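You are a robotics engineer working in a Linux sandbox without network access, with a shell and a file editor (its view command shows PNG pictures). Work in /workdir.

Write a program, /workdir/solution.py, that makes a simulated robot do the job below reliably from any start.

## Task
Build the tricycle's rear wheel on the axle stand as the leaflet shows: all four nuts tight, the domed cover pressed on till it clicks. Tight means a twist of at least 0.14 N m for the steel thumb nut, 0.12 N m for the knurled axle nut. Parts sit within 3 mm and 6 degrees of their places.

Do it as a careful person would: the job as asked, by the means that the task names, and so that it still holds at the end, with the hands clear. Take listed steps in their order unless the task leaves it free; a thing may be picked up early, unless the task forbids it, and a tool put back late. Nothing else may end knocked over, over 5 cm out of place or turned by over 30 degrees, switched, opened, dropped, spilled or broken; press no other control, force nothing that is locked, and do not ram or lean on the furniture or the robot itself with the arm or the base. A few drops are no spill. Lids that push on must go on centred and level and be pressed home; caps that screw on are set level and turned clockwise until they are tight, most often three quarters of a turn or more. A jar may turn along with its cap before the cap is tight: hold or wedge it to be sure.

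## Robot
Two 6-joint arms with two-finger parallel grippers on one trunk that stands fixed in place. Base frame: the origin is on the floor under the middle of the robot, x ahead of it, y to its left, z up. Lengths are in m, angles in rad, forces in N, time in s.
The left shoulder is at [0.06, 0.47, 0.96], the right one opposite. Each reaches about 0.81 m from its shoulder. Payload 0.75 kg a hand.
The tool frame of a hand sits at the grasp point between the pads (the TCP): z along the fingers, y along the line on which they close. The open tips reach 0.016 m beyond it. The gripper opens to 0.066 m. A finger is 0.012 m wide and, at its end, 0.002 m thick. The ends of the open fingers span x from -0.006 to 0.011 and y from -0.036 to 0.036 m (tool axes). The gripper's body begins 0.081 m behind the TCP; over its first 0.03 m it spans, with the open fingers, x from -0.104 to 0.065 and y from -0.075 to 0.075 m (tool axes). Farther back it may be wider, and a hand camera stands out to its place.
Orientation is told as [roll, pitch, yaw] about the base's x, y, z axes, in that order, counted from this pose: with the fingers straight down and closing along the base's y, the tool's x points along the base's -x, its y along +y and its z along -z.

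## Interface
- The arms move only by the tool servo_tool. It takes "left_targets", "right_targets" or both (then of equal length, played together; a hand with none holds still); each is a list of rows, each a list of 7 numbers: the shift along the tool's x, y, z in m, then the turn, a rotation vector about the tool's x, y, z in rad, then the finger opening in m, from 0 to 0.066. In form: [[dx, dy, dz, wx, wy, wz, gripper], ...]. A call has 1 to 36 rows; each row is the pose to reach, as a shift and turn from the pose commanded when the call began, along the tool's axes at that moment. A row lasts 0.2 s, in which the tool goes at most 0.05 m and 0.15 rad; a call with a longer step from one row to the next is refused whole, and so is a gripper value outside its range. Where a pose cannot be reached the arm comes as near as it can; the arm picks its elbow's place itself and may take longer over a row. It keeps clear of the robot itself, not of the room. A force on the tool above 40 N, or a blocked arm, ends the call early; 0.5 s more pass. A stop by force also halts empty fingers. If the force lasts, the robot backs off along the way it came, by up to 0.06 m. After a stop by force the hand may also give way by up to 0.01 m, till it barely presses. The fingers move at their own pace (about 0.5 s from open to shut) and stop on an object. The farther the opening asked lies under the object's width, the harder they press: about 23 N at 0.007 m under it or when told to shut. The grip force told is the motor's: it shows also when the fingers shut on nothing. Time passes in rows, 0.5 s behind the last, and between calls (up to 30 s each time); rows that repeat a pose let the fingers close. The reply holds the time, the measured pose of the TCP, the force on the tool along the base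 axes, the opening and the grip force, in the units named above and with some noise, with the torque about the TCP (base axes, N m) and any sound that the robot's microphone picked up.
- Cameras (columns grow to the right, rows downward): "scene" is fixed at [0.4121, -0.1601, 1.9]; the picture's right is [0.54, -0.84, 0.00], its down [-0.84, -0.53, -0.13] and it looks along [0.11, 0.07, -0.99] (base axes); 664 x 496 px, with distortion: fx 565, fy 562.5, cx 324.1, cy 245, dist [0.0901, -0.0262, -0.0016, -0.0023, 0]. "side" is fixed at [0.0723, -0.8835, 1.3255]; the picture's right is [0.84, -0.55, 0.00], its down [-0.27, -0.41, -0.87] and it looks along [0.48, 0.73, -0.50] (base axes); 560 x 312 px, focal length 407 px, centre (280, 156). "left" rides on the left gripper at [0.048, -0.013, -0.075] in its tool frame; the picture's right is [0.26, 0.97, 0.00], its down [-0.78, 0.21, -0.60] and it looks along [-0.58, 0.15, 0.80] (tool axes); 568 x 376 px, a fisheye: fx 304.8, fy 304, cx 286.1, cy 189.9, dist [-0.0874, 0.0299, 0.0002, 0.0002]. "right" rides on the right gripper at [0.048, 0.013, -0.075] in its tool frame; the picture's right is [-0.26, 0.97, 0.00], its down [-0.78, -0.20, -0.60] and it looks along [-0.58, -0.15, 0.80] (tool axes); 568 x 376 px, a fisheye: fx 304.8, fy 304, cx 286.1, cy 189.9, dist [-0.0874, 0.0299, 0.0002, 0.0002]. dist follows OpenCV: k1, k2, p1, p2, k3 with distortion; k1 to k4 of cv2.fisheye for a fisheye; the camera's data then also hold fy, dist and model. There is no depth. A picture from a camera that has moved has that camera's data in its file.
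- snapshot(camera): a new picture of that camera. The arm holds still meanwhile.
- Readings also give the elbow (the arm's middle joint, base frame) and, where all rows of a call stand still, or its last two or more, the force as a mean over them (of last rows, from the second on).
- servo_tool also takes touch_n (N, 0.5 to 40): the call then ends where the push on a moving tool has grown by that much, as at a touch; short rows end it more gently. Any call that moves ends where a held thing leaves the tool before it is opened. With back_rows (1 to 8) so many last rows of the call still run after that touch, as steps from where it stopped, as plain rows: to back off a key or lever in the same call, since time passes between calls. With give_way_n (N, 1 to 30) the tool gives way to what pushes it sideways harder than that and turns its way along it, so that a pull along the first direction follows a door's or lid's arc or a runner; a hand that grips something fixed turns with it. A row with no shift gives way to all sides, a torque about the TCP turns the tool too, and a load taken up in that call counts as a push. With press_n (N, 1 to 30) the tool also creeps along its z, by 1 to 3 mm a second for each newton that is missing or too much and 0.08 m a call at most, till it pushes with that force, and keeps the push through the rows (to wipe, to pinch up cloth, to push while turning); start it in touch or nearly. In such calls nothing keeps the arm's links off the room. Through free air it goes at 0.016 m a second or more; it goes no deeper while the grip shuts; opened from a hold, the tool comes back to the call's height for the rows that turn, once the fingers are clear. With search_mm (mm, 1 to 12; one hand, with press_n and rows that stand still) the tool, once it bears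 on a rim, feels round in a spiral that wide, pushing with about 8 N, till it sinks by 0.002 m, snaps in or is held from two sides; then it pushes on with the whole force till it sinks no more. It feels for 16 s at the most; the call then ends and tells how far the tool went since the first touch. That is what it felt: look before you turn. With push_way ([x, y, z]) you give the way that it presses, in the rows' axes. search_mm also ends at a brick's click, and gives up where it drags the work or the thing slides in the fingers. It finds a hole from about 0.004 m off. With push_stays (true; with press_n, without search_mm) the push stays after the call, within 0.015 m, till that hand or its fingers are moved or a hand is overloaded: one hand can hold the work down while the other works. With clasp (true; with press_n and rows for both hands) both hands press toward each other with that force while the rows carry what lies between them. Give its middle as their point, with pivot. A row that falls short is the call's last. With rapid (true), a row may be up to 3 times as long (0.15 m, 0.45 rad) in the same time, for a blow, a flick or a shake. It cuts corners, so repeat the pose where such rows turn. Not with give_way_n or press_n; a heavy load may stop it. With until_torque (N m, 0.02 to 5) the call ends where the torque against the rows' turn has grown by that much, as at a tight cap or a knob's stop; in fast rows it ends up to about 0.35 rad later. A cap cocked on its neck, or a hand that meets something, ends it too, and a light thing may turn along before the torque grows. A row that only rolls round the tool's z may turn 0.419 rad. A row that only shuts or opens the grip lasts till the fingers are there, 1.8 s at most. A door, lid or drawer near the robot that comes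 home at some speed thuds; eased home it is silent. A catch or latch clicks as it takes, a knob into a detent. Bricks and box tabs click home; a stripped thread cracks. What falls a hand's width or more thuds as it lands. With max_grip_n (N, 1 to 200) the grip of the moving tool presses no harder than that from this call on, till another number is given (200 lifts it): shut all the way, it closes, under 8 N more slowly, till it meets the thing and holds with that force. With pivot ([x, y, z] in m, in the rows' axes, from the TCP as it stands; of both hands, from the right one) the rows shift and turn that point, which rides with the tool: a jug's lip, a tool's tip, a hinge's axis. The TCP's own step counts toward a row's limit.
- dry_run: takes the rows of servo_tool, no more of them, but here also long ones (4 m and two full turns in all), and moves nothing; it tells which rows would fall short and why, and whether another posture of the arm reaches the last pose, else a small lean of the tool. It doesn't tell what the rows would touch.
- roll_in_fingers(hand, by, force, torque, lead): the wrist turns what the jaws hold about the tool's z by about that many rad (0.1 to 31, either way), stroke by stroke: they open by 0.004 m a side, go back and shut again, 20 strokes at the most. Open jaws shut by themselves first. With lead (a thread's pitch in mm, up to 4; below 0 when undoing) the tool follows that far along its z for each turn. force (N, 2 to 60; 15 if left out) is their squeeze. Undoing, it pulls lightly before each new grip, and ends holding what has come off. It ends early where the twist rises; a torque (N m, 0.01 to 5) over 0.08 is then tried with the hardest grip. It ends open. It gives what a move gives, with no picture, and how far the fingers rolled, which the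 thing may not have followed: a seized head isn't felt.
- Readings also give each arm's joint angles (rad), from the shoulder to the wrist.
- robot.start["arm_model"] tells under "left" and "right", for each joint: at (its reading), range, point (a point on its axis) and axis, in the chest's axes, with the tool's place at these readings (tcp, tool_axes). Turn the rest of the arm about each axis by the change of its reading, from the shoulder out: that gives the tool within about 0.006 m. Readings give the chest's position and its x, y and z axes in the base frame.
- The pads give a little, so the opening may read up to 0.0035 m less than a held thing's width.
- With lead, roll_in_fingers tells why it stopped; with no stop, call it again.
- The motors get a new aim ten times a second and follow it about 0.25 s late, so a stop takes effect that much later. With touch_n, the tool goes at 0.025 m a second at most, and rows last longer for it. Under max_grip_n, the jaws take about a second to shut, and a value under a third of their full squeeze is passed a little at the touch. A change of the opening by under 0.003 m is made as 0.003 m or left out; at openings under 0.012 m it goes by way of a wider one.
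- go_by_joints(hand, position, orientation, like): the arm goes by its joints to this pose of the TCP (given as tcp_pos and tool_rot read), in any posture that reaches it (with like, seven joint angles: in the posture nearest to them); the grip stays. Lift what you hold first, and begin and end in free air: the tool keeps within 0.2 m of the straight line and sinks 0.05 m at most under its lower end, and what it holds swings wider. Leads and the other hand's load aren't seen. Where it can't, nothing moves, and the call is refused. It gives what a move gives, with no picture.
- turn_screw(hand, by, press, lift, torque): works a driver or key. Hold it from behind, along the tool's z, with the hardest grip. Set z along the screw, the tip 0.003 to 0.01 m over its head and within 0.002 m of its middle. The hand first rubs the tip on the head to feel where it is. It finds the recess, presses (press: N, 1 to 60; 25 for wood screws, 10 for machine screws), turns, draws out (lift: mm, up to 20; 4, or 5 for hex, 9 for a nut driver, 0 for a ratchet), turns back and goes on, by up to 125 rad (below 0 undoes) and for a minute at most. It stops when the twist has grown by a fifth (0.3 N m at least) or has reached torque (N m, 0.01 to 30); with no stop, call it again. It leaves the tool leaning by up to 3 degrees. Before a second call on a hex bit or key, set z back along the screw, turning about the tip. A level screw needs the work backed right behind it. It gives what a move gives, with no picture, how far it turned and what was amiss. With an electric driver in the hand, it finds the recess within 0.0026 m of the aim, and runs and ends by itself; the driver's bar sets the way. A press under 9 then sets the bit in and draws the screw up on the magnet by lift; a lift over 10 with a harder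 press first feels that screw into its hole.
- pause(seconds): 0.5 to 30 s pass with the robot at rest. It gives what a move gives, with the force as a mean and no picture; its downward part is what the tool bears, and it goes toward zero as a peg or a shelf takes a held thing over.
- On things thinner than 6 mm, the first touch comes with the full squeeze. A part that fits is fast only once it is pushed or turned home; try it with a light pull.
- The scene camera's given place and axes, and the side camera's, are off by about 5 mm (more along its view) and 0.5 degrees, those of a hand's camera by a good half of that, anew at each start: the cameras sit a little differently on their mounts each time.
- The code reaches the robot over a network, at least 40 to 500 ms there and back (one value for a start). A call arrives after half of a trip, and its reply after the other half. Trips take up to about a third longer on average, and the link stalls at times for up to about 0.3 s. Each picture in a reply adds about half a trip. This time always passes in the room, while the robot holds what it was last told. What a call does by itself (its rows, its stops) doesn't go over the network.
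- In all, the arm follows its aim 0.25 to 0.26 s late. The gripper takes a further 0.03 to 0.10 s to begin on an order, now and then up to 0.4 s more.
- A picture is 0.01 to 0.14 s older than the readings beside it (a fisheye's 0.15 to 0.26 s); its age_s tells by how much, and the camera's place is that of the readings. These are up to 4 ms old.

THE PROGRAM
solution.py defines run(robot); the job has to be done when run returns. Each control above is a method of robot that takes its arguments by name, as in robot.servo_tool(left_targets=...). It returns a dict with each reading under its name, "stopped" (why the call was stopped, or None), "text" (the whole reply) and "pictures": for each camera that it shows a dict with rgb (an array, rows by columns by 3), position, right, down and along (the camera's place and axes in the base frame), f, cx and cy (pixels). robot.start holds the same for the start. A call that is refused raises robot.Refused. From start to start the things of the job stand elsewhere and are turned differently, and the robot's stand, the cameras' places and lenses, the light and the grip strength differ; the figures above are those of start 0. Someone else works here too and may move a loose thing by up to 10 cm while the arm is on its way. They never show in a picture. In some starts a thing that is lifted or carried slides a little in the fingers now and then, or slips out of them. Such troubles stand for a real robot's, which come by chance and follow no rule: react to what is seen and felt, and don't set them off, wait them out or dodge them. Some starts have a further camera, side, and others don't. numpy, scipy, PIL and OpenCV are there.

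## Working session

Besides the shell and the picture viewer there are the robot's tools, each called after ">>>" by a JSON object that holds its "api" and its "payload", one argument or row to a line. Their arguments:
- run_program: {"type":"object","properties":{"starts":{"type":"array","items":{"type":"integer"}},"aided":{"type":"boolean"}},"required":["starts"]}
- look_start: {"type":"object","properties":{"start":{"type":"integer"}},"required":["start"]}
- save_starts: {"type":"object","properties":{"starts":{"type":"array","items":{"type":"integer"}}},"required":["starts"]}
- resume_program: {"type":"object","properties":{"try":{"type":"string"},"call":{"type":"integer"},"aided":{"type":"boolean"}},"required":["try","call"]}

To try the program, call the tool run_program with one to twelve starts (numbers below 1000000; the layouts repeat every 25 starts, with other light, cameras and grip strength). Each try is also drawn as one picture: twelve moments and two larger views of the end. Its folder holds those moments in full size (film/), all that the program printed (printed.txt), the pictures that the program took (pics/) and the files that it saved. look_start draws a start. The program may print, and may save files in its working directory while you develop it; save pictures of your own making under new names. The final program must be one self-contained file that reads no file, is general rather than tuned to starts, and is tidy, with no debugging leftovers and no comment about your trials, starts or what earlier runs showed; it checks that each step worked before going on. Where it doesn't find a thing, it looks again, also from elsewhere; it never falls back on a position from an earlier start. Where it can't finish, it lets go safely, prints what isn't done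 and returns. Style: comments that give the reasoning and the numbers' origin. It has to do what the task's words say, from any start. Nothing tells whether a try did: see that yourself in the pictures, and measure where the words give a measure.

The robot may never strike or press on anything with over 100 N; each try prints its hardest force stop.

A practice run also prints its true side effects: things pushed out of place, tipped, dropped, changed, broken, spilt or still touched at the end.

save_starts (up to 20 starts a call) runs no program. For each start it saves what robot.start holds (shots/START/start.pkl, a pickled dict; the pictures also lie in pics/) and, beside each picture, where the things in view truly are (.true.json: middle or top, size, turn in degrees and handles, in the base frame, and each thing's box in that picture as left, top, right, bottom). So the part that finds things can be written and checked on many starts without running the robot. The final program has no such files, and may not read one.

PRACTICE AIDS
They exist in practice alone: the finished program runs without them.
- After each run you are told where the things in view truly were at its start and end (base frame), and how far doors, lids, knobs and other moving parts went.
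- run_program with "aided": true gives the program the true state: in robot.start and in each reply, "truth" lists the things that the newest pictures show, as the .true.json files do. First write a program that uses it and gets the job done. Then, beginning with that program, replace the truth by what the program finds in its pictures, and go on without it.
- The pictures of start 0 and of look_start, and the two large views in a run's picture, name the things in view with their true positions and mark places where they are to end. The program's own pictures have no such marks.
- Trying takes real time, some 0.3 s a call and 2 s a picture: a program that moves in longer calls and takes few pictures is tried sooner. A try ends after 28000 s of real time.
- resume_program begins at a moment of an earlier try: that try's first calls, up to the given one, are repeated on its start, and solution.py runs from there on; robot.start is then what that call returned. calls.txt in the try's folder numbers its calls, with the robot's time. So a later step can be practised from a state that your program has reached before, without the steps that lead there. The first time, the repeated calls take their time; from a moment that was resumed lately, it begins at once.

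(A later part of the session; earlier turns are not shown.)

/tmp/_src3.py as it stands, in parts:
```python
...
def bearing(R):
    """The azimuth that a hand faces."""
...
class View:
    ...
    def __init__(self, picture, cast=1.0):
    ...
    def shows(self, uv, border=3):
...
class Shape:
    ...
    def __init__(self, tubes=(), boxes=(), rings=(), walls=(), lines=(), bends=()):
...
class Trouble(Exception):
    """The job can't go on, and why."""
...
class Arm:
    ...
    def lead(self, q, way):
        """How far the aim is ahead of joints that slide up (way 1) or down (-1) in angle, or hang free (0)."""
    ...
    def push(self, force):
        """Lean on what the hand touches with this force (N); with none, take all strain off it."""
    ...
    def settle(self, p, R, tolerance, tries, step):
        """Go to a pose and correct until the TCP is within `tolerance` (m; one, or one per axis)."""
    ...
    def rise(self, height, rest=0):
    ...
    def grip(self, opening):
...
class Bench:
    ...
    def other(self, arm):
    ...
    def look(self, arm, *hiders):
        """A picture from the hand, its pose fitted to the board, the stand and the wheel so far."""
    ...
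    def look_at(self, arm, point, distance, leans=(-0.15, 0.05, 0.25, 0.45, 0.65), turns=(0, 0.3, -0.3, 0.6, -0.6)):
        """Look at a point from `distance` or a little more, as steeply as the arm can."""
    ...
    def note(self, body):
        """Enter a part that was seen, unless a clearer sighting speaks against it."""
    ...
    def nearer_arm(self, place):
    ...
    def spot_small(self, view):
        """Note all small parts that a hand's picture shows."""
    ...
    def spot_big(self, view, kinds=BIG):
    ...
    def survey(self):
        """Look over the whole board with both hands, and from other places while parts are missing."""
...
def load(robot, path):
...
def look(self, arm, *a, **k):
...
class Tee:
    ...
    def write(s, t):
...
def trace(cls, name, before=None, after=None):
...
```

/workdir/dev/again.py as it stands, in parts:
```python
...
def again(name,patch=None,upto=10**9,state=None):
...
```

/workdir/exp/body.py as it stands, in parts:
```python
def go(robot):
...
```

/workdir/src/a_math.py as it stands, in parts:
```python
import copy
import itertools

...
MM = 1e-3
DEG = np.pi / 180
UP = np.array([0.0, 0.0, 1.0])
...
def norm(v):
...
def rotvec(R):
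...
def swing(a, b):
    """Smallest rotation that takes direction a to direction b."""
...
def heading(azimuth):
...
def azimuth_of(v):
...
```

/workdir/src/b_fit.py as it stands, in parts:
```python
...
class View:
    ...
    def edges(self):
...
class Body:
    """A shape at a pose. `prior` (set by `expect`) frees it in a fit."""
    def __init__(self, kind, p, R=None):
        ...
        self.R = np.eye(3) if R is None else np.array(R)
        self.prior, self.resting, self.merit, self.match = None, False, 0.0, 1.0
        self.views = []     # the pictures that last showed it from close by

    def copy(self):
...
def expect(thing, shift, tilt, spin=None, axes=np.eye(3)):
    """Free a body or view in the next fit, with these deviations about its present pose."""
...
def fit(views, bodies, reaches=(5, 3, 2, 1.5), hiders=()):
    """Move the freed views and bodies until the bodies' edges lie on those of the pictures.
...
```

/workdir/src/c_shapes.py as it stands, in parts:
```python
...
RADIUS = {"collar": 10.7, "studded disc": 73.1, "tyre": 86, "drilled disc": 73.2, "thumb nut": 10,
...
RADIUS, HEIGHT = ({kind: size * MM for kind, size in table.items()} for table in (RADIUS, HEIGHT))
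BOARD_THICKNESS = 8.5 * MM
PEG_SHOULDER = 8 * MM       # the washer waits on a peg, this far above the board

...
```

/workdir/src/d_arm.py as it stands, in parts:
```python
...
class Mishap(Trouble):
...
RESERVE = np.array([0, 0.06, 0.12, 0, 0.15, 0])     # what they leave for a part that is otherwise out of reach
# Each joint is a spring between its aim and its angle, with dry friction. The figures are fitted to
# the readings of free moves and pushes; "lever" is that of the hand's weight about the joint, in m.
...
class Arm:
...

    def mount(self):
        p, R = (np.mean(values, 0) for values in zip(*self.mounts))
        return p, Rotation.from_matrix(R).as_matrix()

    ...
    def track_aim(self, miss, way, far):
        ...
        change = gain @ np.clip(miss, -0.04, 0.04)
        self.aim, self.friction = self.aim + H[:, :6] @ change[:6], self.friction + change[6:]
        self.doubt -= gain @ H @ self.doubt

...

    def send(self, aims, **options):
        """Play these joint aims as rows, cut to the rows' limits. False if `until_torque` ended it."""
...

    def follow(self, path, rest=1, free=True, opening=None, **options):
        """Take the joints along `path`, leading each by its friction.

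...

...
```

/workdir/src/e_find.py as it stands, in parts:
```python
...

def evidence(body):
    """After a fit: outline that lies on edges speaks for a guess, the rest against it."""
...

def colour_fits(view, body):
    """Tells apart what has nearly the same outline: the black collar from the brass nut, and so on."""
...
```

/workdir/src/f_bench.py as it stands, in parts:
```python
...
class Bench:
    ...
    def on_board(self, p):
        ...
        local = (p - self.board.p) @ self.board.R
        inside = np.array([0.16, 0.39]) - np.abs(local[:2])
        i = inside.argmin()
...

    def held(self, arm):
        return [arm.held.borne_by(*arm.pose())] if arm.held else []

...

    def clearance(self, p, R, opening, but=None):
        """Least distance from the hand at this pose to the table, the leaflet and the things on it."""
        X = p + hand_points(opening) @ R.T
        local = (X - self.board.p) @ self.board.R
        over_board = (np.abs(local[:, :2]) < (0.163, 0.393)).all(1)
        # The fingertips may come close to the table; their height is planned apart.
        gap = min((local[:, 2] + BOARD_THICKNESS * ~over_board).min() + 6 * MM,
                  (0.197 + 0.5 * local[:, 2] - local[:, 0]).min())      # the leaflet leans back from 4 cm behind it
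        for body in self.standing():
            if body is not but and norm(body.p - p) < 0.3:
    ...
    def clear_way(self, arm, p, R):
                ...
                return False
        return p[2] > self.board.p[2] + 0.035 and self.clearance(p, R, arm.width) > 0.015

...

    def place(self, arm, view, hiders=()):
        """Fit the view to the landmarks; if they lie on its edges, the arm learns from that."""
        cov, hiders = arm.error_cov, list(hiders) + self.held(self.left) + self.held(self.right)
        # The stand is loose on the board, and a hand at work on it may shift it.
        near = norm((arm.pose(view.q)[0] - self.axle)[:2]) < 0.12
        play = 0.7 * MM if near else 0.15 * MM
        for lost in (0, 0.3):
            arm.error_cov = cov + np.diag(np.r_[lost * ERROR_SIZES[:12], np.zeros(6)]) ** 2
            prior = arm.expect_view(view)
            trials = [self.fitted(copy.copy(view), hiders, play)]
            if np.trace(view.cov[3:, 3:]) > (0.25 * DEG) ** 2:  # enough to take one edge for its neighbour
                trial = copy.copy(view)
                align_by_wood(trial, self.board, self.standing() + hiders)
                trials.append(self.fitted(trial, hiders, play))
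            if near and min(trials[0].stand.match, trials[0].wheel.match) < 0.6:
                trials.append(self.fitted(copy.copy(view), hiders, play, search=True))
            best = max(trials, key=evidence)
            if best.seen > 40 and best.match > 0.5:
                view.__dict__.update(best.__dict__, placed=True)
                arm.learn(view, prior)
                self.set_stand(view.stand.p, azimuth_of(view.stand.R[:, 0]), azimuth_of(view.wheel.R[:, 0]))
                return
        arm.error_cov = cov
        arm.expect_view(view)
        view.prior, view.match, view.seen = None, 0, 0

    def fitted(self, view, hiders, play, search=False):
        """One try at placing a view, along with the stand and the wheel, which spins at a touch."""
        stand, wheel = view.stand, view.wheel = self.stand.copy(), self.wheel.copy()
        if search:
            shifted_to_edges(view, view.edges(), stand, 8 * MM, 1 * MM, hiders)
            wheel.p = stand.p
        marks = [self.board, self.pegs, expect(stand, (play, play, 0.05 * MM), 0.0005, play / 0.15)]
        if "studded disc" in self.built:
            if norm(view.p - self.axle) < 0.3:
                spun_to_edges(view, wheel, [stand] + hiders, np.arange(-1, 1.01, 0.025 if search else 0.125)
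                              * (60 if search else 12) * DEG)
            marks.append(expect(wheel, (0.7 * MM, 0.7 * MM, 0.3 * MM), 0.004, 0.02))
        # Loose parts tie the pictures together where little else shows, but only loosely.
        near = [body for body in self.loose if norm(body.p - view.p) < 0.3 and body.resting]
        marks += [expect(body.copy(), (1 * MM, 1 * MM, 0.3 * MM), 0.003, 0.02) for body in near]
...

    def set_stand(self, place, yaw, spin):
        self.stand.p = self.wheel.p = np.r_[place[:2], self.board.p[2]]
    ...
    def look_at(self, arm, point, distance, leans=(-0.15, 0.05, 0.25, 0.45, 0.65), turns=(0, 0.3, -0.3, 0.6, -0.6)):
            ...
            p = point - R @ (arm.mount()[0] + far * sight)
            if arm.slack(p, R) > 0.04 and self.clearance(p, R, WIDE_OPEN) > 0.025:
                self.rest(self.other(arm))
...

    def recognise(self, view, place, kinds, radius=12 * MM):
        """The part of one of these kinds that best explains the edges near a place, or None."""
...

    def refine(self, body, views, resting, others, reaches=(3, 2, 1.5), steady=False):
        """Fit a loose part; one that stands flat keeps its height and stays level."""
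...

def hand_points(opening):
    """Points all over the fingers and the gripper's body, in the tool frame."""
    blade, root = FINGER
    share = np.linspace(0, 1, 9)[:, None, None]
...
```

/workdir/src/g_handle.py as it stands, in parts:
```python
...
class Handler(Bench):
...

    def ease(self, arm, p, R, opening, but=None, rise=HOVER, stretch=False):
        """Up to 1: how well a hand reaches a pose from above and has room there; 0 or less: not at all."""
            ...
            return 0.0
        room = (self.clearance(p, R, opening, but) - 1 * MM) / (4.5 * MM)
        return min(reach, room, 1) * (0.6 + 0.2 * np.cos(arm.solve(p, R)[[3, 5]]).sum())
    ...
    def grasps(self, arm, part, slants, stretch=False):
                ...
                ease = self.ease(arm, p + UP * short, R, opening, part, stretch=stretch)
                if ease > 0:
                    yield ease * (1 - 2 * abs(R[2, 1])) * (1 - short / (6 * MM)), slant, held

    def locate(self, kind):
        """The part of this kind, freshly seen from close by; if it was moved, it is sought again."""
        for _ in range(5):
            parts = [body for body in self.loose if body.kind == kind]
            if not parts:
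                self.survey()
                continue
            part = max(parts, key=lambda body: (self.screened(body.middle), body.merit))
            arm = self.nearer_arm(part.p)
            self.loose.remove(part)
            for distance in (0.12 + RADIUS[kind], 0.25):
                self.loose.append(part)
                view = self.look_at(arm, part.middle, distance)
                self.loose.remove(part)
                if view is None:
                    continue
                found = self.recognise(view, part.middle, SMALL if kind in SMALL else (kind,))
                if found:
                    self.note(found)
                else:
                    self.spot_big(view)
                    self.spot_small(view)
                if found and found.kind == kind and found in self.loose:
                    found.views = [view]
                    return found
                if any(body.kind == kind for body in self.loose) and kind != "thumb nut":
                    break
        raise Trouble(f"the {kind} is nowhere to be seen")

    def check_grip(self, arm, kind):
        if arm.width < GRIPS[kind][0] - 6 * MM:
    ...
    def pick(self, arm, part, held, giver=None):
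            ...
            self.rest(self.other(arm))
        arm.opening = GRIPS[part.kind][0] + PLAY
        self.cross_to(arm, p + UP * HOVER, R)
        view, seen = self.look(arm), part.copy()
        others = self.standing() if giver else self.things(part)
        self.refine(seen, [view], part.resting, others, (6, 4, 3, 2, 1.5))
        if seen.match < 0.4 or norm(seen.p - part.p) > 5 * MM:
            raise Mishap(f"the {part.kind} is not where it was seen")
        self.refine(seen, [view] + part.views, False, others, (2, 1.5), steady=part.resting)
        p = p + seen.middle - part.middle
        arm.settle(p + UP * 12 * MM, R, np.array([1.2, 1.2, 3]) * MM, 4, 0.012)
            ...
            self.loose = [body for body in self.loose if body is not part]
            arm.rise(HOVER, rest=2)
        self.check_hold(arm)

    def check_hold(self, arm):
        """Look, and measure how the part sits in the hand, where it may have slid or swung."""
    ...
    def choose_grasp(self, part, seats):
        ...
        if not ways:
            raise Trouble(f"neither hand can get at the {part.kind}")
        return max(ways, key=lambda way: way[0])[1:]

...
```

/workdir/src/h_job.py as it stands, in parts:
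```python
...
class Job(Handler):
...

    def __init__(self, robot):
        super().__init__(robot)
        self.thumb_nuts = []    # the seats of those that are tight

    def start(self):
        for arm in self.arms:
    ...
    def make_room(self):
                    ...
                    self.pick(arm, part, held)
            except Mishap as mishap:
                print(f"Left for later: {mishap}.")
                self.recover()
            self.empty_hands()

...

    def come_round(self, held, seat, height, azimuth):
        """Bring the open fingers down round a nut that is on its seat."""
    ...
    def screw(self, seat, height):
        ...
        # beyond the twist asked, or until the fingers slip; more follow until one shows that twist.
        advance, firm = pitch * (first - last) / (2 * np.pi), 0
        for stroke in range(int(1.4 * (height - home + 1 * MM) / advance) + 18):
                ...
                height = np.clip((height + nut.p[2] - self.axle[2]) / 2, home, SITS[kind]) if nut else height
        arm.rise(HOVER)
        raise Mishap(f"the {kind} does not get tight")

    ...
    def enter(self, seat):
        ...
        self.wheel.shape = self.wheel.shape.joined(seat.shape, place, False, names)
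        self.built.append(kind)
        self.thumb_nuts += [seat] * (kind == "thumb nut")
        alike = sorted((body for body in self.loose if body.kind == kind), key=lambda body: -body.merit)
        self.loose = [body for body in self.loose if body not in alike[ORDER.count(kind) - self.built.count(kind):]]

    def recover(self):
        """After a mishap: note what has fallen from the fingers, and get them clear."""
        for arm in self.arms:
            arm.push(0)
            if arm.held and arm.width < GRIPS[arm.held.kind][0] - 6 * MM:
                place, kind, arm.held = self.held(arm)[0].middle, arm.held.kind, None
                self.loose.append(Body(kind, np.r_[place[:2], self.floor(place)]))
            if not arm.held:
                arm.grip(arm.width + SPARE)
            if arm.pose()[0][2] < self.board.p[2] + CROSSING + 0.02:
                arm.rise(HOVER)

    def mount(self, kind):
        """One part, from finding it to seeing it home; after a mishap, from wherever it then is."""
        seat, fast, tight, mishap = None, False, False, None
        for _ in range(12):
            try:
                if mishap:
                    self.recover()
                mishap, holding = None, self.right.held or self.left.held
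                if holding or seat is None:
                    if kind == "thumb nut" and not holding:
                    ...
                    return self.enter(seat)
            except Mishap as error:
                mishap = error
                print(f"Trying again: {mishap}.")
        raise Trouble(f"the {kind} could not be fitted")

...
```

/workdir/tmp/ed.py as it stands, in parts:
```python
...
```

```bash
cd /workdir; cp -r src old/src_0350; python3 - <<'E'
import pickle,glob,collections,re
c=collections.Counter()
for f in sorted(glob.glob('runs/037_*/log.pkl')):
    L=pickle.load(open(f,'rb'))
    n=0
    for e in L:
        t=e['rep'].get('text','')
        if 'reach' in t or 'short' in t:
            n+=1
            if n<=2: print(f[5:16],e['n'],[l for l in t.split('\n') if 'reach' in l or 'short' in l][0][:330]); 
    print(f[5:16],'count',n,len(L))
print(L[100]['rep'].keys())
E
cat tmp/rc.py tmp/st2.py tmp/ag1.py dev/again.py tmp/vw.py
```

```text
037_start51 count 0 749
037_start52 count 0 806
037_start54 584 right hand out of reach, approached as far as the arm can: row 1 (row 1: the arm would meet the robot's body; short by 0.004 m and 0.0 rad)
037_start54 585 right hand out of reach, approached as far as the arm can: row 4 (row 4: the arm would meet the robot's body; short by 0.005 m and 0.0 rad)
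037_start54 count 44 735
037_start57 count 0 837
037_start60 count 0 736
037_start61 count 0 18
037_start62 count 0 721
037_start63 count 0 506
037_start65 count 0 806
037_start66 count 0 761
037_start68 648 right hand out of reach, approached as far as the arm can: row 23 (row 23: the arm would meet the robot's body; short by 0.004 m and 0.052 rad)
037_start68 657 right hand out of reach, approached as far as the arm can: row 31 (row 31: the arm would meet the robot's body; short by 0.006 m and 0.07 rad)
037_start68 count 15 698
037_start72 count 0 834
dict_keys(['stopped', 'text', 't', 'left_tcp_pos', 'left_tool_rot', 'left_ft_force', 'left_mean force', 'left_torque', 'left_gripper_width', 'left_gripper_force', 'left_joint angles', 'left_elbow', 'right_tcp_pos', 'right_tool_rot', 'right_ft_force', 'right_mean force', 'right_torque', 'right_gripper_width', 'right_gripper_force', 'right_joint angles', 'right_elbow', "right joints allow a turn about the tool's z of", 'chest position', 'chest axes', 'truth'])
import sys; sys.path.insert(0,'/workdir/dev')
from lib3 import *
run=glob.glob('/workdir/runs/0%s'%sys.argv[1].replace('/','_start'))[0]
v,b=load_view(run+'/view_%03d.pkl'%int(sys.argv[2])); kind=sys.argv[3]
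part=min([x for x in b.loose if x.kind==kind],key=lambda x:norm(x.p-v.p)); b.loose.remove(part)
_r=Bench.refine; L=[]
def refine(s,body,*a,**k): _r(s,body,*a,**k); L.append(body)
Bench.refine=refine
r=b.recognise(v,part.middle,SMALL)
for x in L: print(x.kind,(x.middle-part.middle)/MM,'tilt %.0f az %.0f m %.2f/%.2f n %d merit %.1f'%(x.tilt/DEG,azimuth_of(x.axis)/DEG,x.match,x.all_round,x.seen,x.merit),colour_fits(v,x),x is r)
c=v.project(part.middle[None])[0]
cv2.imwrite('/workdir/tmp/p.png',np.hstack([show(v,x,None,4,(c[0]-45,c[1]-45,c[0]+45,c[1]+45)) for x in ([],[L[0]],[L[1]])]))
import sys,re; sys.path.insert(0,'/workdir/dev')
from lib3 import *
for run in sorted(glob.glob('/workdir/runs/037_*')):
    ns=[int(x) for x in re.findall(r'\[(\d+)\] view not placed',open(run+'/out.txt').read())]
    out=[]
    for n in ns:
        try: v,b=load_view(run+'/view_%03d.pkl'%n)
        except Exception: continue
        arm=min(b.arms,key=lambda a:norm(a.camera(a.q)[0]-v.p))
        b.robot=type('R',(),dict(n=n))
        log=[]
        def fitted(self,view,hiders,play,search=False,f=Bench.fitted):
            p=view.prior[0].copy(); r=f(self,view,hiders,play,search); log.append((r.match,r.seen,norm(r.p-p)/MM,r.stand.match,r.stand.seen)); return r
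        type(b).fitted,old=fitted,Bench.fitted
        Bench.place.__closure__[2].cell_contents(b,arm,v) if 0 else [c.cell_contents for c in Bench.place.__closure__ if getattr(c.cell_contents,'__name__','')=='place'][0](b,arm,v)
        del type(b).fitted
        best=max(log,key=lambda t:(t[0]-.4)*t[1])
        out.append('%d%s:%.2f/%d(%.0f)>%.2f(%.0f)'%(n,arm.held.kind[:2] if arm.held else '',*log[0][:3],best[0],best[2]))
    print(run[-2:],' '.join(out))
import sys; sys.path.insert(0,'/workdir/dev')
from again import *
def patch(g):
    g['say']=lambda *a:0
    def stand(b):
        t=[t for t in b.robot.last_truth if t['name']=='thick axle washer']
        return t and t[0]['centre']
    def off(b,held,place):
        p,R=b.right.pose(); return (p-b.hand_on(held,place,g['bearing'](R))[0])*1e3
    def after(b,x,r,held,place,az,**k):
        if k.get('opening')==0: print(b.robot.n,'start',x,'end',off(b,held,place),'w %.1f'%(b.right.width*1e3),'F',b.robot.log[-1]['rep']['right_ft_force'],'believed',(b.axle-b.board.p)[:2]*1e3,stand(b))
    g['trace'](g['Job'],'glide',lambda b,held,place,az,**k:off(b,held,place),after)
again(sys.argv[1],patch,int(sys.argv[3]),sys.argv[2])
"""re-run a try's own solution.py on its recorded replies"""
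import sys,glob,json,pickle,os,time,cv2,numpy as np
class End(BaseException): pass
class Again:
    class Refused(Exception): pass
    def __init__(s,run,upto=10**9,first=0):
        s.log=pickle.load(open(run+'/log.pkl','rb')); s.start=pickle.load(open(run+'/start.pkl','rb')); s.upto=upto
        s.i=first; s.k=sum(e['call']=='snapshot' for e in s.log[:first])
        fs=sorted(glob.glob(run+'/pics/*.png'),key=lambda f:int(os.path.basename(f).split('_')[0]))
        s.files=[f for f in fs if not os.path.basename(f).startswith('000')]
    def __getattr__(s,n):
        if n.startswith('__'): raise AttributeError(n)
        def f(**kw):
            if s.i>=min(len(s.log),s.upto): raise End()
            e=s.log[s.i]; s.i+=1
            assert e['call']==n,(s.i,n,e['call'])
            rep=dict(e['rep'])
            if n=='snapshot':
                fn=s.files[s.k]; s.k+=1
                d=json.load(open(fn[:-4]+'.json')); d['rgb']=cv2.imread(fn)[...,::-1].copy(); rep['pictures']={kw['camera']:d}
            return rep
        return f
def again(name,patch=None,upto=10**9,state=None):
    run=os.path.abspath(glob.glob('/workdir/runs/0%s'%name.replace('/','_start'))[0])
    g={'__name__':'sol'}; exec(compile(open(run+'/solution.py').read(),run+'/solution.py','exec'),g)
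    g['save']=lambda *a:0; g['Bench'].look=g['_look']
    import types; m=types.ModuleType('<run_path>'); m.__dict__.update(g); sys.modules['<run_path>']=m
    if patch: patch(g)
    out=sys.stdout; os.makedirs('/tmp/again',exist_ok=True); os.chdir('/tmp/again')
    try:
        if state is None: g['run'](Again(run,upto))
        else:
            import re
            n=int(re.search(r'== state %s at call (\d+)'%state,open(run+'/out.txt').read()).group(1))
            g['resume'](g['Log'](Again(run,upto,n)),run+'/state_%s.pkl'%state)
    except End: pass
    sys.stdout=out; os.chdir('/workdir')
    return g
import sys; sys.path.insert(0,'/workdir/dev')
from lib3 import *
run=glob.glob('/workdir/runs/0%s'%sys.argv[1].replace('/','_start'))[0]
ims=[]
for n in sys.argv[2:]:
    raw=n.endswith('r'); n=n.rstrip('r')
    v,b=load_view(run+'/view_%03d.pkl'%int(n))
    ims.append(label(show(v,[] if raw else [b.board]+b.things(),None,1),'%s m%.2f'%(n,v.match)))
    print(n,'stand',(b.axle-b.board.p)@b.board.R*1e3,'placed',v.placed,[(x.kind,np.round((x.p-b.axle)*1e3),round(x.tilt/DEG)) for x in b.loose if norm(x.p-v.p)<0.2])
while len(ims)%2 and len(ims)>1: ims.append(0*ims[0])
cv2.imwrite('/workdir/tmp/p.png',np.vstack([np.hstack(ims[i:i+2]) for i in range(0,len(ims),2)]))
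```

```bash
cd /workdir/tmp; cat > e.py <<'E'
from ed import *
# --- arm
sub('src/a_math.py','import copy\n','import contextlib\nimport copy\n')
sub('src/d_arm.py','''# Each joint is a spring between''','''BASE_FRONT, BASE_TOP = 0.195, 0.83      # of the robot's own base, as far as dry runs let a hand come
# Each joint is a spring between''')
sub('src/d_arm.py','''    def mount(self):
''','''    def base_gap(self, p, R):
        """From the hand at this pose to the robot's base, which the arm avoids by its own readings."""
        if p[0] > BASE_FRONT + 0.2 or p[2] > BASE_TOP + 0.1:
            return np.inf
        p, R, _ = self.chain(self.solve(p, R))
        X = p + hand_points(WIDE_OPEN) @ R.T
        return np.maximum(X[:, 0] - BASE_FRONT, X[:, 2] - BASE_TOP).min()

    def mount(self):
''')
sub('src/d_arm.py','''        self.aim, self.friction = self.aim + H[:, :6] @ change[:6], self.friction + change[6:]
''','''        self.aim = self.aim + H[:, :6] @ change[:6]
        self.friction = np.clip(self.friction + change[6:], FRICTION - 0.005, FRICTION + 0.005)
''')
between('src/d_arm.py','    def send(self','    def follow(self','''    def rows_between(self, start, end, pace):
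        """Joint aims from `start` to `end`, in steps a tenth under the 0.05 m and 0.15 rad that a row may go."""
        for n in itertools.count(1):
            rows = np.linspace(start, end, n + 1)
            poses = [self.chain(row) for row in rows]
            if all(norm(p1 - p0) < 0.044 * pace and norm(rotvec(R0.T @ R1)) < 0.138 * pace
                   for (p0, R0, _), (p1, R1, _) in zip(poses, poses[1:])):
                return list(rows[1:])

    def send(self, aims, **options):
        """Play these joint aims as rows. False if `until_torque` ended it."""
        rows = [row for start, end in zip([self.aim] + aims, aims)
                for row in self.rows_between(start, end, 3 if options.get("rapid") else 1)]
        while rows:
            part, rows = rows[:36], rows[36:]
            p0, R0, _ = self.chain(self.aim)
            targets = [[*((p - p0) @ R0).tolist(), *rotvec(R0.T @ R).tolist(), float(self.opening)]
                       for p, R, _ in map(self.chain, part)]
            try:
                reply = self.robot.servo_tool(**{self.side + "_targets": targets}, **options)
            except self.robot.Refused as refusal:
                raise Mishap(f"a move was refused ({refusal})")
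            self.read(reply)
            stop = reply["stopped"] or ("out of reach" in reply["text"] and "the arm fell short of its aim")
            if stop:
                self.guess_aim()    # a stop sets the commanded pose anew
                if "torque grew" in stop:
                    return False
                raise Mishap(stop)
            self.aim = part[-1]
        return True

''')
# hand_points belongs with the shapes
s=open('/workdir/src/f_bench.py').read(); i=s.index('\n\ndef hand_points'); hp=s[i:]
open('/workdir/src/f_bench.py','w').write(s[:i])
open('/workdir/src/c_shapes.py','a').write(hp)
# --- bench
sub('src/f_bench.py','''    def clearance(self, p, R, opening, but=None):
        """Least distance from the hand at this pose to the table, the leaflet and the things on it."""
        X = p + hand_points(opening) @ R.T
        local = (X - self.board.p) @ self.board.R
        over_board = (np.abs(local[:, :2]) < (0.163, 0.393)).all(1)
        # The fingertips may come close to the table; their height is planned apart.
        gap = min((local[:, 2] + BOARD_THICKNESS * ~over_board).min() + 6 * MM,
                  (0.197 + 0.5 * local[:, 2] - local[:, 0]).min())      # the leaflet leans back from 4 cm behind it
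''','''    def clearance(self, arm, p, R, opening, but=None):
        """Least distance from the hand at this pose to the table, the things on it and the robot's base."""
        X = p + hand_points(opening) @ R.T
        ahead, _, up = ((X - self.board.p) @ self.board.R).T
        gap = min(self.headroom(X, 3 * MM) + 6 * MM,    # fingertips may come close; their height is planned apart
                  (0.197 + 0.5 * up - ahead).min(),     # the leaflet leans back from 4 cm behind the board
                  arm.base_gap(p, R) - 4 * MM)
''')
sub('src/f_bench.py','''    def held(self, arm):
''','''    def headroom(self, X, margin):
        """Least height of these points over the table, or over the board taken `margin` wider."""
        local = (X - self.board.p) @ self.board.R
        return (local[:, 2] + BOARD_THICKNESS * (np.abs(local[:, :2]) > BOARD_HALF + margin).any(1)).min()

    def held(self, arm):
''')
sub('src/f_bench.py','inside = np.array([0.16, 0.39]) - np.abs(local[:2])','inside = BOARD_HALF - np.abs(local[:2])')
sub('src/c_shapes.py','BOARD_THICKNESS = 8.5 * MM\n','BOARD_HALF, BOARD_THICKNESS = np.array([160, 390]) * MM, 8.5 * MM\n')
sub('src/f_bench.py','self.clearance(p, R, arm.width)','self.clearance(arm, p, R, arm.width)')
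sub('src/f_bench.py','self.clearance(p, R, WIDE_OPEN)','self.clearance(arm, p, R, WIDE_OPEN)')
sub('src/g_handle.py','self.clearance(p, R, opening, but)','self.clearance(arm, p, R, opening, but)')
between('src/f_bench.py','    def place(self','    def set_stand','''    def place(self, arm, view, hiders=()):
        """Fit the view to the landmarks; if they lie on its edges, the arm learns from that."""
        cov, hiders, trials = arm.error_cov, list(hiders) + self.held(self.left) + self.held(self.right), []
        # The stand is loose on the board, and a hand at work on it may shift it.
        near = norm((arm.pose(view.q)[0] - self.axle)[:2]) < 0.12
        for lost in (0, 0.3):       # the second time as if the arm's errors had changed by that share
            arm.error_cov = cov + np.diag(np.r_[lost * ERROR_SIZES[:12], np.zeros(6)]) ** 2
            view.assumed = arm.expect_view(view), arm.error_cov
            starts = [copy.copy(view)]
            if np.trace(view.cov[3:, 3:]) > (0.25 * DEG) ** 2:  # enough to take one edge for its neighbour
                starts.append(copy.copy(view))
                align_by_wood(starts[-1], self.board, self.standing() + hiders)
            best = max((self.fitted(start, hiders, near) for start in starts), key=evidence)
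            trials.append((evidence(best, lost / 10), best))
            if any(mark.seen > 20 and mark.match < 0.6 for mark in (best.stand, best.wheel)):
                for start in (view, best):
                    trial = copy.copy(view)
                    trial.p, trial.R = start.p, start.R
                    trials.append((evidence(self.fitted(trial, hiders, True, True), lost / 10 + 0.01), trial))
            best = max(trials, key=lambda trial: trial[0])[1]
            if best.match > 0.5:
                break
        # A soft picture shows about 0.4 of the outlines; a wrong pose lays under 0.3 on edges.
        if best.seen > 40 and best.match > 0.33:
            view.__dict__.update(best.__dict__, placed=True)
            prior, arm.error_cov = view.assumed
            arm.learn(view, prior)
            self.set_stand(view.stand.p, azimuth_of(view.stand.R[:, 0]), azimuth_of(view.wheel.R[:, 0]))
        else:
            arm.error_cov = cov
            arm.expect_view(view)
            view.prior, view.match, view.seen = None, 0, 0

    def fitted(self, view, hiders, touched, search=False):
        """One try at placing a view, along with the stand and the wheel, which spins at a touch."""
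        stand, wheel = view.stand, view.wheel = self.stand.copy(), self.wheel.copy()
        if search:
            shifted_to_edges(view, view.edges(), stand, 10 * MM, 1 * MM, hiders)
            wheel.p = stand.p
        play = 0.7 * MM if touched else 0.15 * MM
        marks = [self.board, self.pegs, expect(stand, (play, play, 0.05 * MM), 0.0005, play / 0.15)]
        if "studded disc" in self.built:
            if norm(view.p - self.axle) < 0.3:
                spun_to_edges(view, wheel, [stand] + hiders, np.arange(-1, 1.01, 0.025 if search else 0.125)
                              * (60 if search else 12) * DEG)
            marks.append(expect(wheel, (0.7 * MM, 0.7 * MM, 0.3 * MM), 0.004, 0.02))
        # Loose parts tie the pictures together where little else shows, but only loosely.
        near = [body for body in self.loose if norm(body.p - view.p) < 0.3 and body.resting]
        marks += [expect(body.copy(), (1 * MM, 1 * MM, 0.3 * MM), 0.003, 0.02) for body in near]
        fit([view], marks, (4, 3, 2, 1.5), [body for body in self.loose if body not in near] + hiders)
        return view

''')
between('src/e_find.py','def evidence(','def colour_fits','''def evidence(view, handicap=0.0):
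    """After a fit: outline that lies on edges speaks for a pose, beyond the share that does so by chance."""
    return (view.match - 0.25 - handicap) * view.seen


''')
sub('src/b_fit.py','''        self.prior, self.resting, self.merit, self.match = None, False, 0.0, 1.0
''','''        self.prior, self.resting, self.merit, self.match, self.seen = None, False, 0.0, 1.0, 0
''')
between('src/f_bench.py','    def recognise(self','    def refine(self','''    def recognise(self, view, place, kinds, least=0.45):
        """The part of one of these kinds that best explains the edges near a place, or None.

        `least`: the share of its outline that has to lie on edges, in every direction.
        """
        others = [body for body in self.things() if body not in self.loose or norm((body.middle - place)[:2]) > 0.02]
        # A lying part is tried at headings so close that its ends move 4 px from one to the next.
        guesses, step = [], np.clip(4 * norm(place - view.p) / view.focal[0] / (10 * MM), 10 * DEG, 30 * DEG)
        for kind in kinds:
            for body, resting in self.guesses(kind, place, step):
                odds = 1 if body.tilt < 0.01 else 0.85 if body.tilt < 3 else 0.75    # most parts stand upright
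                merit = shifted_to_edges(view, view.edges(), body, 12 * MM, 1.5 * MM, others)
                guesses.append((merit * odds, odds, resting, body))
        best, tried = None, []
        for merit, odds, resting, body in sorted(guesses, key=lambda guess: -guess[0]):
            if merit <= 0 or len(tried) == 8 or any(
                    kind == body.kind and axis @ body.axis > 0.95 and norm(middle - body.middle) < 3 * MM
                    for kind, axis, middle in tried):
                continue
            tried.append((body.kind, body.axis, body.middle))
            self.refine(body, [view], resting, others, (4, 3, 2, 1.5))
            if body.kind.endswith("disc"):
                spun_to_edges(view, body, others, np.arange(-60, 60, 1.5) * DEG)
                self.refine(body, [view], resting, others, (2, 1.5))
            body.merit = (body.all_round - least + 0.1) * body.seen * odds
            outline = body.p + body.shape.outline(UP, 2 * MM)[0] @ body.R.T
            sunk = not resting and self.headroom(outline, -2 * MM) < -2.5 * MM
            if (body.seen > 15 and body.all_round > least and not sunk and colour_fits(view, body)
                    and (best is None or body.merit > best.merit)):
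                best = body
        return best

    def guesses(self, kind, place, step):
        """The ways in which a part may lie at a place, each with whether it stands flat."""
        inside, outward = self.on_board(place)
        top, radius, half = self.board.p[2], RADIUS[kind], HEIGHT[kind] / 2
        floors = [z for z, there in ((top, inside > -0.012), (top - BOARD_THICKNESS, inside < 0.012 - radius)) if there]
        poses = [(floor + half, UP, True) for floor in floors]
        if kind == "washer":
            poses.append((top + PEG_SHOULDER + half, UP, True))
        if kind in ("thumb nut", "bush"):
            poses += [(floor + half, -UP, True) for floor in floors]
        if kind in SMALL and radius < 0.015:
            full = np.pi if kind in EITHER_WAY_UP else 2 * np.pi
            # Of two like ends, the top is the one that fell outwards, off the board.
            ways = azimuth_of(outward) + np.arange(-full / 2, full / 2, step)
            poses += [(floor + radius, heading(way), False) for floor in floors for way in ways]
        if -radius - 0.012 < inside < 0.014:    # over half off the board, resting on its edge
            for tilt in (np.arcsin(min(BOARD_THICKNESS / (share * radius), 0.7)) for share in (1, 1.7)):
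                poses.append((top - BOARD_THICKNESS + radius * np.sin(tilt) + half * np.cos(tilt),
                              UP * np.cos(tilt) + outward * np.sin(tilt), False))
        for z, axis, resting in poses:
            yield Body(kind, np.r_[place[:2], z] - axis * half, swing(UP, axis)), resting

''')
E
python3 e.py; cd ..; grep -n "evidence\|radius=\|recognise(" src/*.py; grep -n "slip\|Trying\|hold m 0.[0-3]" runs/037_start52/out.txt | head -20; grep -n -B12 -A25 "Trying" runs/037_start52/out.txt | cut -c1-170 | head -90
```

```text
src/e_find.py:133:def evidence(view, handicap=0.0):
src/f_bench.py:120:            best = max((self.fitted(start, hiders, near) for start in starts), key=evidence)
src/f_bench.py:121:            trials.append((evidence(best, lost / 10), best))
src/f_bench.py:126:                    trials.append((evidence(self.fitted(trial, hiders, True, True), lost / 10 + 0.01), trial))
src/f_bench.py:179:    def recognise(self, view, place, kinds, least=0.45):
src/f_bench.py:276:                body = self.recognise(view, place, SMALL)
src/f_bench.py:286:                body = norm((place - self.axle)[:2]) > 0.1 and self.recognise(view, place, group)
src/g_handle.py:107:                found = self.recognise(view, part.middle, SMALL if kind in SMALL else (kind,))
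115:Trying again: stopped in row 6 (right hand): the held thing left the tool; the commanded pose is now the measured one.
121:Trying again: stopped in row 6 (right hand): the held thing left the tool; the commanded pose is now the measured one.
103- [274] tight after 6.7 turns
104- [275]   gauge m 0.78/0.71 n 122 [ 0.3  0.4 53.9] tilt 0.4 est-true [-0.4 -0.3  0.6] z 53.3 tilt 0 yaw 161.0
105-== state 05 at call 275, t=584, cpu=52
106-   real 31 min
107- [275] turn wheel from -16 by -54
108-      settle 3 [ 0.8 -1.2  2.7] [-0.3 -0.3  0.2]
109- [282]   closed 18.9 of 19.8 33.0 moved [ 0.2 -0.4 -0.8]
110- [283]   glide   az 70 -> 13 (13) [ 0.1 -1.2  0.1] Tz 0.07 w 18.9 t 599.3
111- [287]   now at -71
112- [289] pick thumb nut right at [ -98.2 -189.4    0. ] tilt 0 slant 30 az 70 seat ease 0.85
113- [295]   closed 18.6 of 19.8 33.0 moved [-0.5  0.1 -0. ]
114-!  [296] stopped: stopped in row 6 (right hand): the held thing left the tool; the commanded pose is now the measured one
115:Trying again: stopped in row 6 (right hand): the held thing left the tool; the commanded pose is now the measured one.
116-== state mishap296 at call 296, t=623, cpu=54
117- [309] pick thumb nut right at [-105.2 -190.    -0. ] tilt 0 slant 30 az 70 seat ease 0.84
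118-      settle 1 [ 0.1 -0.6  1.9] [-0.2 -0.   0. ]
119- [316]   closed 18.4 of 19.8 33.0 moved [-0.1 -0.3 -0. ]
120-!  [317] stopped: stopped in row 6 (right hand): the held thing left the tool; the commanded pose is now the measured one
121:Trying again: stopped in row 6 (right hand): the held thing left the tool; the commanded pose is now the measured one.
122-== state mishap317 at call 317, t=665, cpu=59
123- [324] pick thumb nut right at [-106.7 -192.5   -0. ] tilt 0 slant 30 az 70 seat ease 0.83
124- [331]   closed 18.4 of 19.8 33.3 moved [-0.4 -0.5 -0.2]
125- [333]   hold m 0.80/0.77 n 109 shift [-0.1  0.6 -0.4] turn [-0.2 -0.1  0. ] w 18.4 est-true [-0.4 -0.  -0.7] z 30.3 tilt 1 yaw 23.0
126- [333] put on thumb nut ease 0.83 angle 49
127- [335]   hold m 0.77/0.74 n 109 shift [-0.3 -0.1 -0.1] turn [-0.4  0.   0. ] w 18.4 est-true [-0.1 -0.3 -1.2] z 109.3 tilt 0 yaw -16.0
128-      settle 5 [0.2 1.4 1.5] [ 0.2 -0.1  0.1]
129- [341]   hold m 0.81/0.76 n 110 shift [-0.5  0.2  0.4] turn [ 0.7 -0.7 -0. ] w 18.4 est-true [-1.5  0.4 -0.6] z 72.3 tilt 1 yaw -14.0
130- [344]   hold m 0.79/0.75 n 110 shift [-0.3 -0.   0.2] turn [-0. -0.  0.] w 18.4 est-true [-1.4 -0.4 -0. ] z 67.3 tilt 1 yaw -17.0
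131- [350]   hold m 0.79/0.76 n 110 shift [ 0. -0. -0.] turn [-0.1  0.   0. ] w 18.4 est-true [-1.8 -0.2  0.3] z 66.3 tilt 1 yaw -15.0
132- [352]   line_up [-0.4  0.3 66.6] tilt [-0.   0.1  0.1]
133- [353]   slide_on [ 0.6 -0.6 58. ] tilt [-0.2 -0.3  0.2]
134- [354]   hold m 0.73/0.65 n 110 shift [-0.2  0.1  0.1] turn [-0.3  0.3 -0. ] w 18.4 est-true [-1.4 -0.5 -0.1] z 58.3 tilt 0 yaw -16.0
135- [355]   glide   az 31 -> 16 (16) [-0.1  0.2  0.9] Tz 0.08 w 18.4 t 725.0
136- [359]   gauge m 0.77/0.75 n 119 [ 0.1  0.1 58.1] tilt 0.4 est-true [-1.8  0.6 -0.2] z 58.3 tilt 0 yaw -31.0
137- [359] screw
138- [359] turn wheel from 50 by -42
139- [369] stand shifted [-1.  -0.7  0. ] match 0.67/0.64
140- [369]   now at 8
141- [384]   gauge m 0.84/0.80 n 154 [ 1.1  0.2 57.2] tilt 0.3 est-true [-1.5 -0.4 -0.1] z 57.3 tilt 0 yaw -168.0
142- [395]   gauge m 0.81/0.75 n 154 [ 1.2  0.1 56.3] tilt 0.2 est-true [-1.7 -0.5  0. ] z 56.3 tilt 0 yaw 96.0
143- [406]   gauge m 0.79/0.74 n 154 [ 1.   0.2 55.2] tilt 0.3 est-true [-1.4  0.  -0.1] z 55.3 tilt 0 yaw 4.0
144- [417]   gauge m 0.77/0.72 n 152 [ 1.2  0.2 54.3] tilt 0.2 est-true [-1.5 -0.3 -0. ] z 54.3 tilt 0 yaw -87.0
145- [424]   glide 0.07 STOP az 76 -> -12 (-14) [-0.2 14.6  0.6] Tz -0.05 w 18.4 t 894.5
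146- [427]   glide 0.2  az 77 -> -11 (-14) [ 0.2 24.2 -1.3] Tz 0.33 w 18.6 t 906.4
```

```bash
cd /workdir/tmp; cat > e.py <<'E'
from ed import *
sub('src/g_handle.py','''    def ease(self, arm, p, R, opening, but=None''','''    def __init__(self, robot):
        super().__init__(robot)
        self.tried = []     # the hand's axes in each grasp that has failed on the part in turn

    def ease(self, arm, p, R, opening, but=None''')
sub('src/g_handle.py','''                if ease > 0:
                    yield ease * (1 - 2 * abs(R[2, 1])) * (1 - short / (6 * MM)), slant, held
''','''                if ease > 0:
                    failures = sum(norm(rotvec(R @ other.T)) < 20 * DEG for other in self.tried)
                    yield ease * (1 - 2 * abs(R[2, 1])) * (1 - short / (6 * MM)) * 0.5 ** failures, slant, held
''')
between('src/g_handle.py','    def locate(self','    def check_grip','''    def locate(self, kind):
        """The part of this kind, freshly seen from close by; if it was moved, it is sought again."""
        for attempt in range(6):
            parts = [body for body in self.loose if body.kind == kind]
            if not parts:
                self.survey()
                continue
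            part = max(parts, key=lambda body: (self.screened(body.middle), body.merit))
            for distance in (0.12 + RADIUS[kind], 0.25):
                view = self.look_at(self.nearer_arm(part.p), part.middle, distance, attempt + len(self.tried), [part])
                self.loose = [body for body in self.loose if body is not part]
                if view is None:
                    continue
                found = (self.recognise(view, part.middle, SMALL if kind in SMALL else (kind,))
                         or part.merit > 0 and self.recognise(view, part.middle, (kind,), least=0.33))
                if found and found.kind in EITHER_WAY_UP and found.axis @ part.axis < -0.7:     # keep its top end
                    found.p, found.R = found.p + found.axis * HEIGHT[found.kind], found.R * (1, -1, -1)
                if found:
                    self.note(found)
                if found and found.kind == kind and found in self.loose:
                    found.views = [view]
                    return found
                self.spot_big(view)
                self.spot_small(view)
                if any(body.kind == kind and norm(body.p - part.p) < 0.13 for body in self.loose):
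                    break
        raise Trouble(f"the {kind} is nowhere to be seen")

''')
sub('src/g_handle.py','''        view, seen = self.look(arm), part.copy()
        others = self.standing() if giver else self.things(part)
        self.refine(seen, [view], part.resting, others, (6, 4, 3, 2, 1.5))
        if seen.match < 0.4 or norm(seen.p - part.p) > 5 * MM:
            raise Mishap(f"the {part.kind} is not where it was seen")
        self.refine(seen, [view] + part.views, False, others, (2, 1.5), steady=part.resting)
''','''        view, trials = self.look(arm), [part.copy(), part.copy()]
        others = self.standing() if giver else self.things(part)
        shifted_to_edges(view, view.edges(), trials[1], 9 * MM, 1 * MM, others)
        for trial, reach in zip(trials, (6, 4)):
            self.refine(trial, [view], part.resting, others, (reach, 4, 3, 2, 1.5))
        seen = max(trials, key=evidence)
        if seen.match < 0.38 or norm(seen.middle - part.middle) > 12 * MM:
            raise Mishap(f"the {part.kind} is not where it was seen")
        if norm(seen.middle - part.middle) < 3 * MM:    # two views fix its height better than one
            self.refine(seen, [view] + part.views, False, others, (2, 1.5), steady=part.resting)
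''')
E
grep -n "look_at(" ../src/*.py
```

```text
../src/f_bench.py:164:    def look_at(self, arm, point, distance, leans=(-0.15, 0.05, 0.25, 0.45, 0.65), turns=(0, 0.3, -0.3, 0.6, -0.6)):
../src/f_bench.py:295:                views = [self.look_at(arm, self.board.p + self.board.R @ (x, shift + y, 0), 0.3) for y in stations]
../src/f_bench.py:302:                view = self.missing() and self.look_at(self.nearer_arm(place), place, 0.15)
../src/g_handle.py:103:                view = self.look_at(arm, part.middle, distance)
../src/h_job.py:313:            view = self.look_at(self.right, expected.middle, 0.12 + RADIUS[seat.kind])
```

```bash
cd /workdir/tmp; python3 - <<'E'
s=open('e.py').read()
a=s.index("            for distance in (0.12"); b=s.index("        raise Trouble(f\"the {kind} is nowhere")
print('already applied' if 'self.tried' in open('../src/g_handle.py').read() else 'not applied')
open('e.py','w').write(s[:a]+'''            for distance in (0.12 + RADIUS[kind], 0.25):
                view = self.look_at(self.nearer_arm(part.p), part.middle, distance, attempt + len(self.tried))
                self.loose = [body for body in self.loose if body is not part]
                if view is None:
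                    continue
                found = self.recognise(view, part.middle, SMALL if kind in SMALL else (kind,))
                if not found:
                    self.spot_big(view)
                    self.spot_small(view)
                    if sum(body.kind == kind for body in self.loose) >= len(parts):     # it lies elsewhere now
                        break
                    found = self.recognise(view, part.middle, (kind,), least=0.33)
                if found:
                    if found.kind in EITHER_WAY_UP and found.axis @ part.axis < -0.7:   # its top end stays the same
                        found.p, found.R = found.p + found.axis * HEIGHT[found.kind], found.R * (1, -1, -1)
                    self.note(found)
                    if found.kind == kind and found in self.loose:
                        found.views = [view]
                        return found
'''+s[b:])
E
python3 e.py; cat > e.py <<'E'
from ed import *
sub('src/f_bench.py','''    def look_at(self, arm, point, distance, leans=(-0.15, 0.05, 0.25, 0.45, 0.65), turns=(0, 0.3, -0.3, 0.6, -0.6)):
        """Look at a point from `distance` or a little more, as steeply as the arm can."""
''','''    def look_at(self, arm, point, distance, attempt=0):
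        """Look at a point from `distance` or a little more, as steeply as the arm can; each attempt from a new side."""
        leans, turns = (-0.15, 0.05, 0.25, 0.45, 0.65), np.roll((0, 0.3, -0.3, 0.6, -0.6), -attempt)
''')
sub('src/g_handle.py','''        arm.opening = GRIPS[part.kind][0] + PLAY
        self.cross_to(arm, p + UP * HOVER, R)
''','''        self.tried.append(R)
        arm.opening = GRIPS[part.kind][0] + PLAY
        self.cross_to(arm, p + UP * HOVER, R)
''')
sub('src/g_handle.py','''            arm.rise(HOVER, rest=2)
        self.check_hold(arm)
''','''            arm.rise(HOVER, rest=2)
        self.check_hold(arm)
        self.tried.pop()
''')
sub('src/g_handle.py','''            raise Trouble(f"neither hand can get at the {part.kind}")
''','''            self.tried.append(np.eye(3))    # so that the next look is from another side
            raise Mishap(f"neither hand can get at the {part.kind}")
''')
sub('src/h_job.py','''        self.built.append(kind)
''','''        self.built.append(kind)
        self.tried = []
''')
between('src/h_job.py','    def recover(self','    def mount(self','''    def recover(self):
        """After a mishap: note what has fallen from the fingers, and get them clear."""
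        for arm in self.arms:
            with contextlib.suppress(Mishap):
                arm.push(0)
            if arm.held and arm.width < GRIPS[arm.held.kind][0] - 6 * MM:
                place, kind, arm.held = self.held(arm)[0].middle, arm.held.kind, None
                self.loose.append(Body(kind, np.r_[place[:2], self.floor(place)]))
            with contextlib.suppress(Mishap):
                if not arm.held:
                    arm.grip(arm.width + SPARE)
                if arm.pose()[0][2] < self.board.p[2] + CROSSING + 0.02:
                    arm.rise(HOVER)

''')
sub('src/h_job.py','''        seat, fast, tight, mishap = None, False, False, None
        for _ in range(12):
            try:
                if mishap:
                    self.recover()
                mishap, holding = None, self.right.held or self.left.held
''','''        seat, fast, tight = None, False, False
        for _ in range(12):
            try:
                holding = self.right.held or self.left.held
''')
sub('src/h_job.py','''            except Mishap as error:
                mishap = error
                print(f"Trying again: {mishap}.")
''','''            except Mishap as mishap:
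                print(f"Trying again: {mishap}.")
                self.recover()
''')
sub('src/h_job.py','''    def come_round(self''','''    def stroke(self, held, place, azimuth, lead, **options):
        """A glide that is aimed off by `lead`, which takes up half of each miss.

        Quick strokes tend to end a millimetre or two to one side, which would walk the stand away.
        """
        done = self.glide(held, place + lead, azimuth, **options)
        if done and options["rapid"]:
            p, R = self.right.pose()
            lead[:2] = np.clip(lead + 0.5 * (self.hand_on(held, place, bearing(R))[0] - p), -3 * MM, 3 * MM)[:2]
        return done

    def come_round(self''')
between('src/h_job.py','        advance, firm = pitch','        arm.rise(HOVER)\n        raise Mishap(f"the {kind} does not get tight")','''        advance, firm, (forth, back) = pitch * (first - last) / (2 * np.pi), 0, np.zeros((2, 3))
        for count in range(int(1.4 * (height - home + 1 * MM) / advance) + 18):
            height = max(height - advance, home)
            place = self.turned_to(seat, WORK_ANGLE, height)
            limit = (0.07, 0.2, 0.2, twist, twist, twist, twist)[firm % 7]
            bears = not self.stroke(held, place - UP * 0.7 * MM, last, forth * (not firm), free=False, opening=0,
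                                    rapid=not firm, until_torque=limit)
            self.check_grip(arm, kind)
            if bears and firm == 14:
                print(f"The {kind} is as tight as the fingers get it, but they slip before that twist shows.")
            if bears and (limit == twist or firm == 14):
                return self.let_go_of_nut(held, seat)
            firm += firm % 7 > 0 or bears
            if firm:
                arm.push(0)
            # A nut that bears drags the wheel round; fingers that open less bring it back.
            self.stroke(held, place, first, back * (not firm) if firm else back,
                        opening=width + (SPARE / 2 if firm else SPARE), rapid=True)
            if count % 5 == 4 and not firm:
                nut = self.gauge(self.look(arm, self.on_wheel(seat, height)), seat)
                height = np.clip((height + nut.p[2] - self.axle[2]) / 2, home, SITS[kind]) if nut else height
            arm.settle(*self.hand_on(held, self.turned_to(seat, WORK_ANGLE, height), first), 2.5 * MM, 4, 0.006)
''')
E
sed -n 195,235p ../src/h_job.py
```

```text
not applied
        end, outward = self.axle + turn(UP * by) @ (start - self.axle), azimuth_of(start - arm.shoulder)

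        def ease(held, azimuth):
            return min(self.ease(arm, *self.hand_on(held, start, azimuth), GRIPS[seat.kind][0] + SPARE),
                       arm.slack(*self.hand_on(held, end, azimuth + by)) / 0.3)

        held, azimuth = max(itertools.product([grasp(seat.kind, 0, slant) for slant in SLANTS],
                                              outward - by / 2 + np.arange(-30, 31, 10) * DEG),
                            key=lambda way: ease(*way))
        self.come_round(held, seat, height, azimuth)
        self.close_on(arm, seat.kind)
        self.glide(held, end, azimuth + by - 3 * DEG, free=False)     # any twist left over tightens
        self.let_go_of_nut(held, seat)
        self.look(arm)

    def bring_free_stud(self):
        for _ in range(4):
            free = min(map(self.angle_of, self.free_studs()), key=abs)
            if abs(free) < IN_REACH:
                return
            seat = min(self.thumb_nuts, key=lambda seat: abs(self.angle_of(seat)))
            angle = self.angle_of(seat)
            goal = np.clip(angle - free + np.sign(free) * 50 * DEG, -72 * DEG, 72 * DEG)
            self.turn_wheel(seat, HOME["thumb nut"], goal - angle)
        raise Trouble("the wheel does not turn to a free stud")

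    def let_go_of_nut(self, held, seat):
        """The hand tells where the nut has got to, and with it the wheel."""
        p, R = self.right.pose()
        self.turned_to(seat, self.angle_of(held.borne_by(p, R).within(self.wheel.p, self.wheel.R)), 0)
        self.let_go(self.right, seat.kind)

    def screw(self, seat, height):
        """Run a nut down stroke by stroke and tighten it."""
        arm, kind = self.right, seat.kind
        (pitch, twist), home, width = NUTS[kind], HOME[kind], GRIPS[kind][0]
        if kind == "thumb nut" and abs(self.angle_of(seat) - WORK_ANGLE) > 15 * DEG:
            self.turn_wheel(seat, height, WORK_ANGLE - self.angle_of(seat))
        place = self.on_wheel(seat, home).p
        _, first, last, held = max(((*self.sweep(held, place, 45 * DEG), held)
                                    for held in (grasp(kind, 0, slant) for slant in SLANTS)), key=lambda way: way[0])
```

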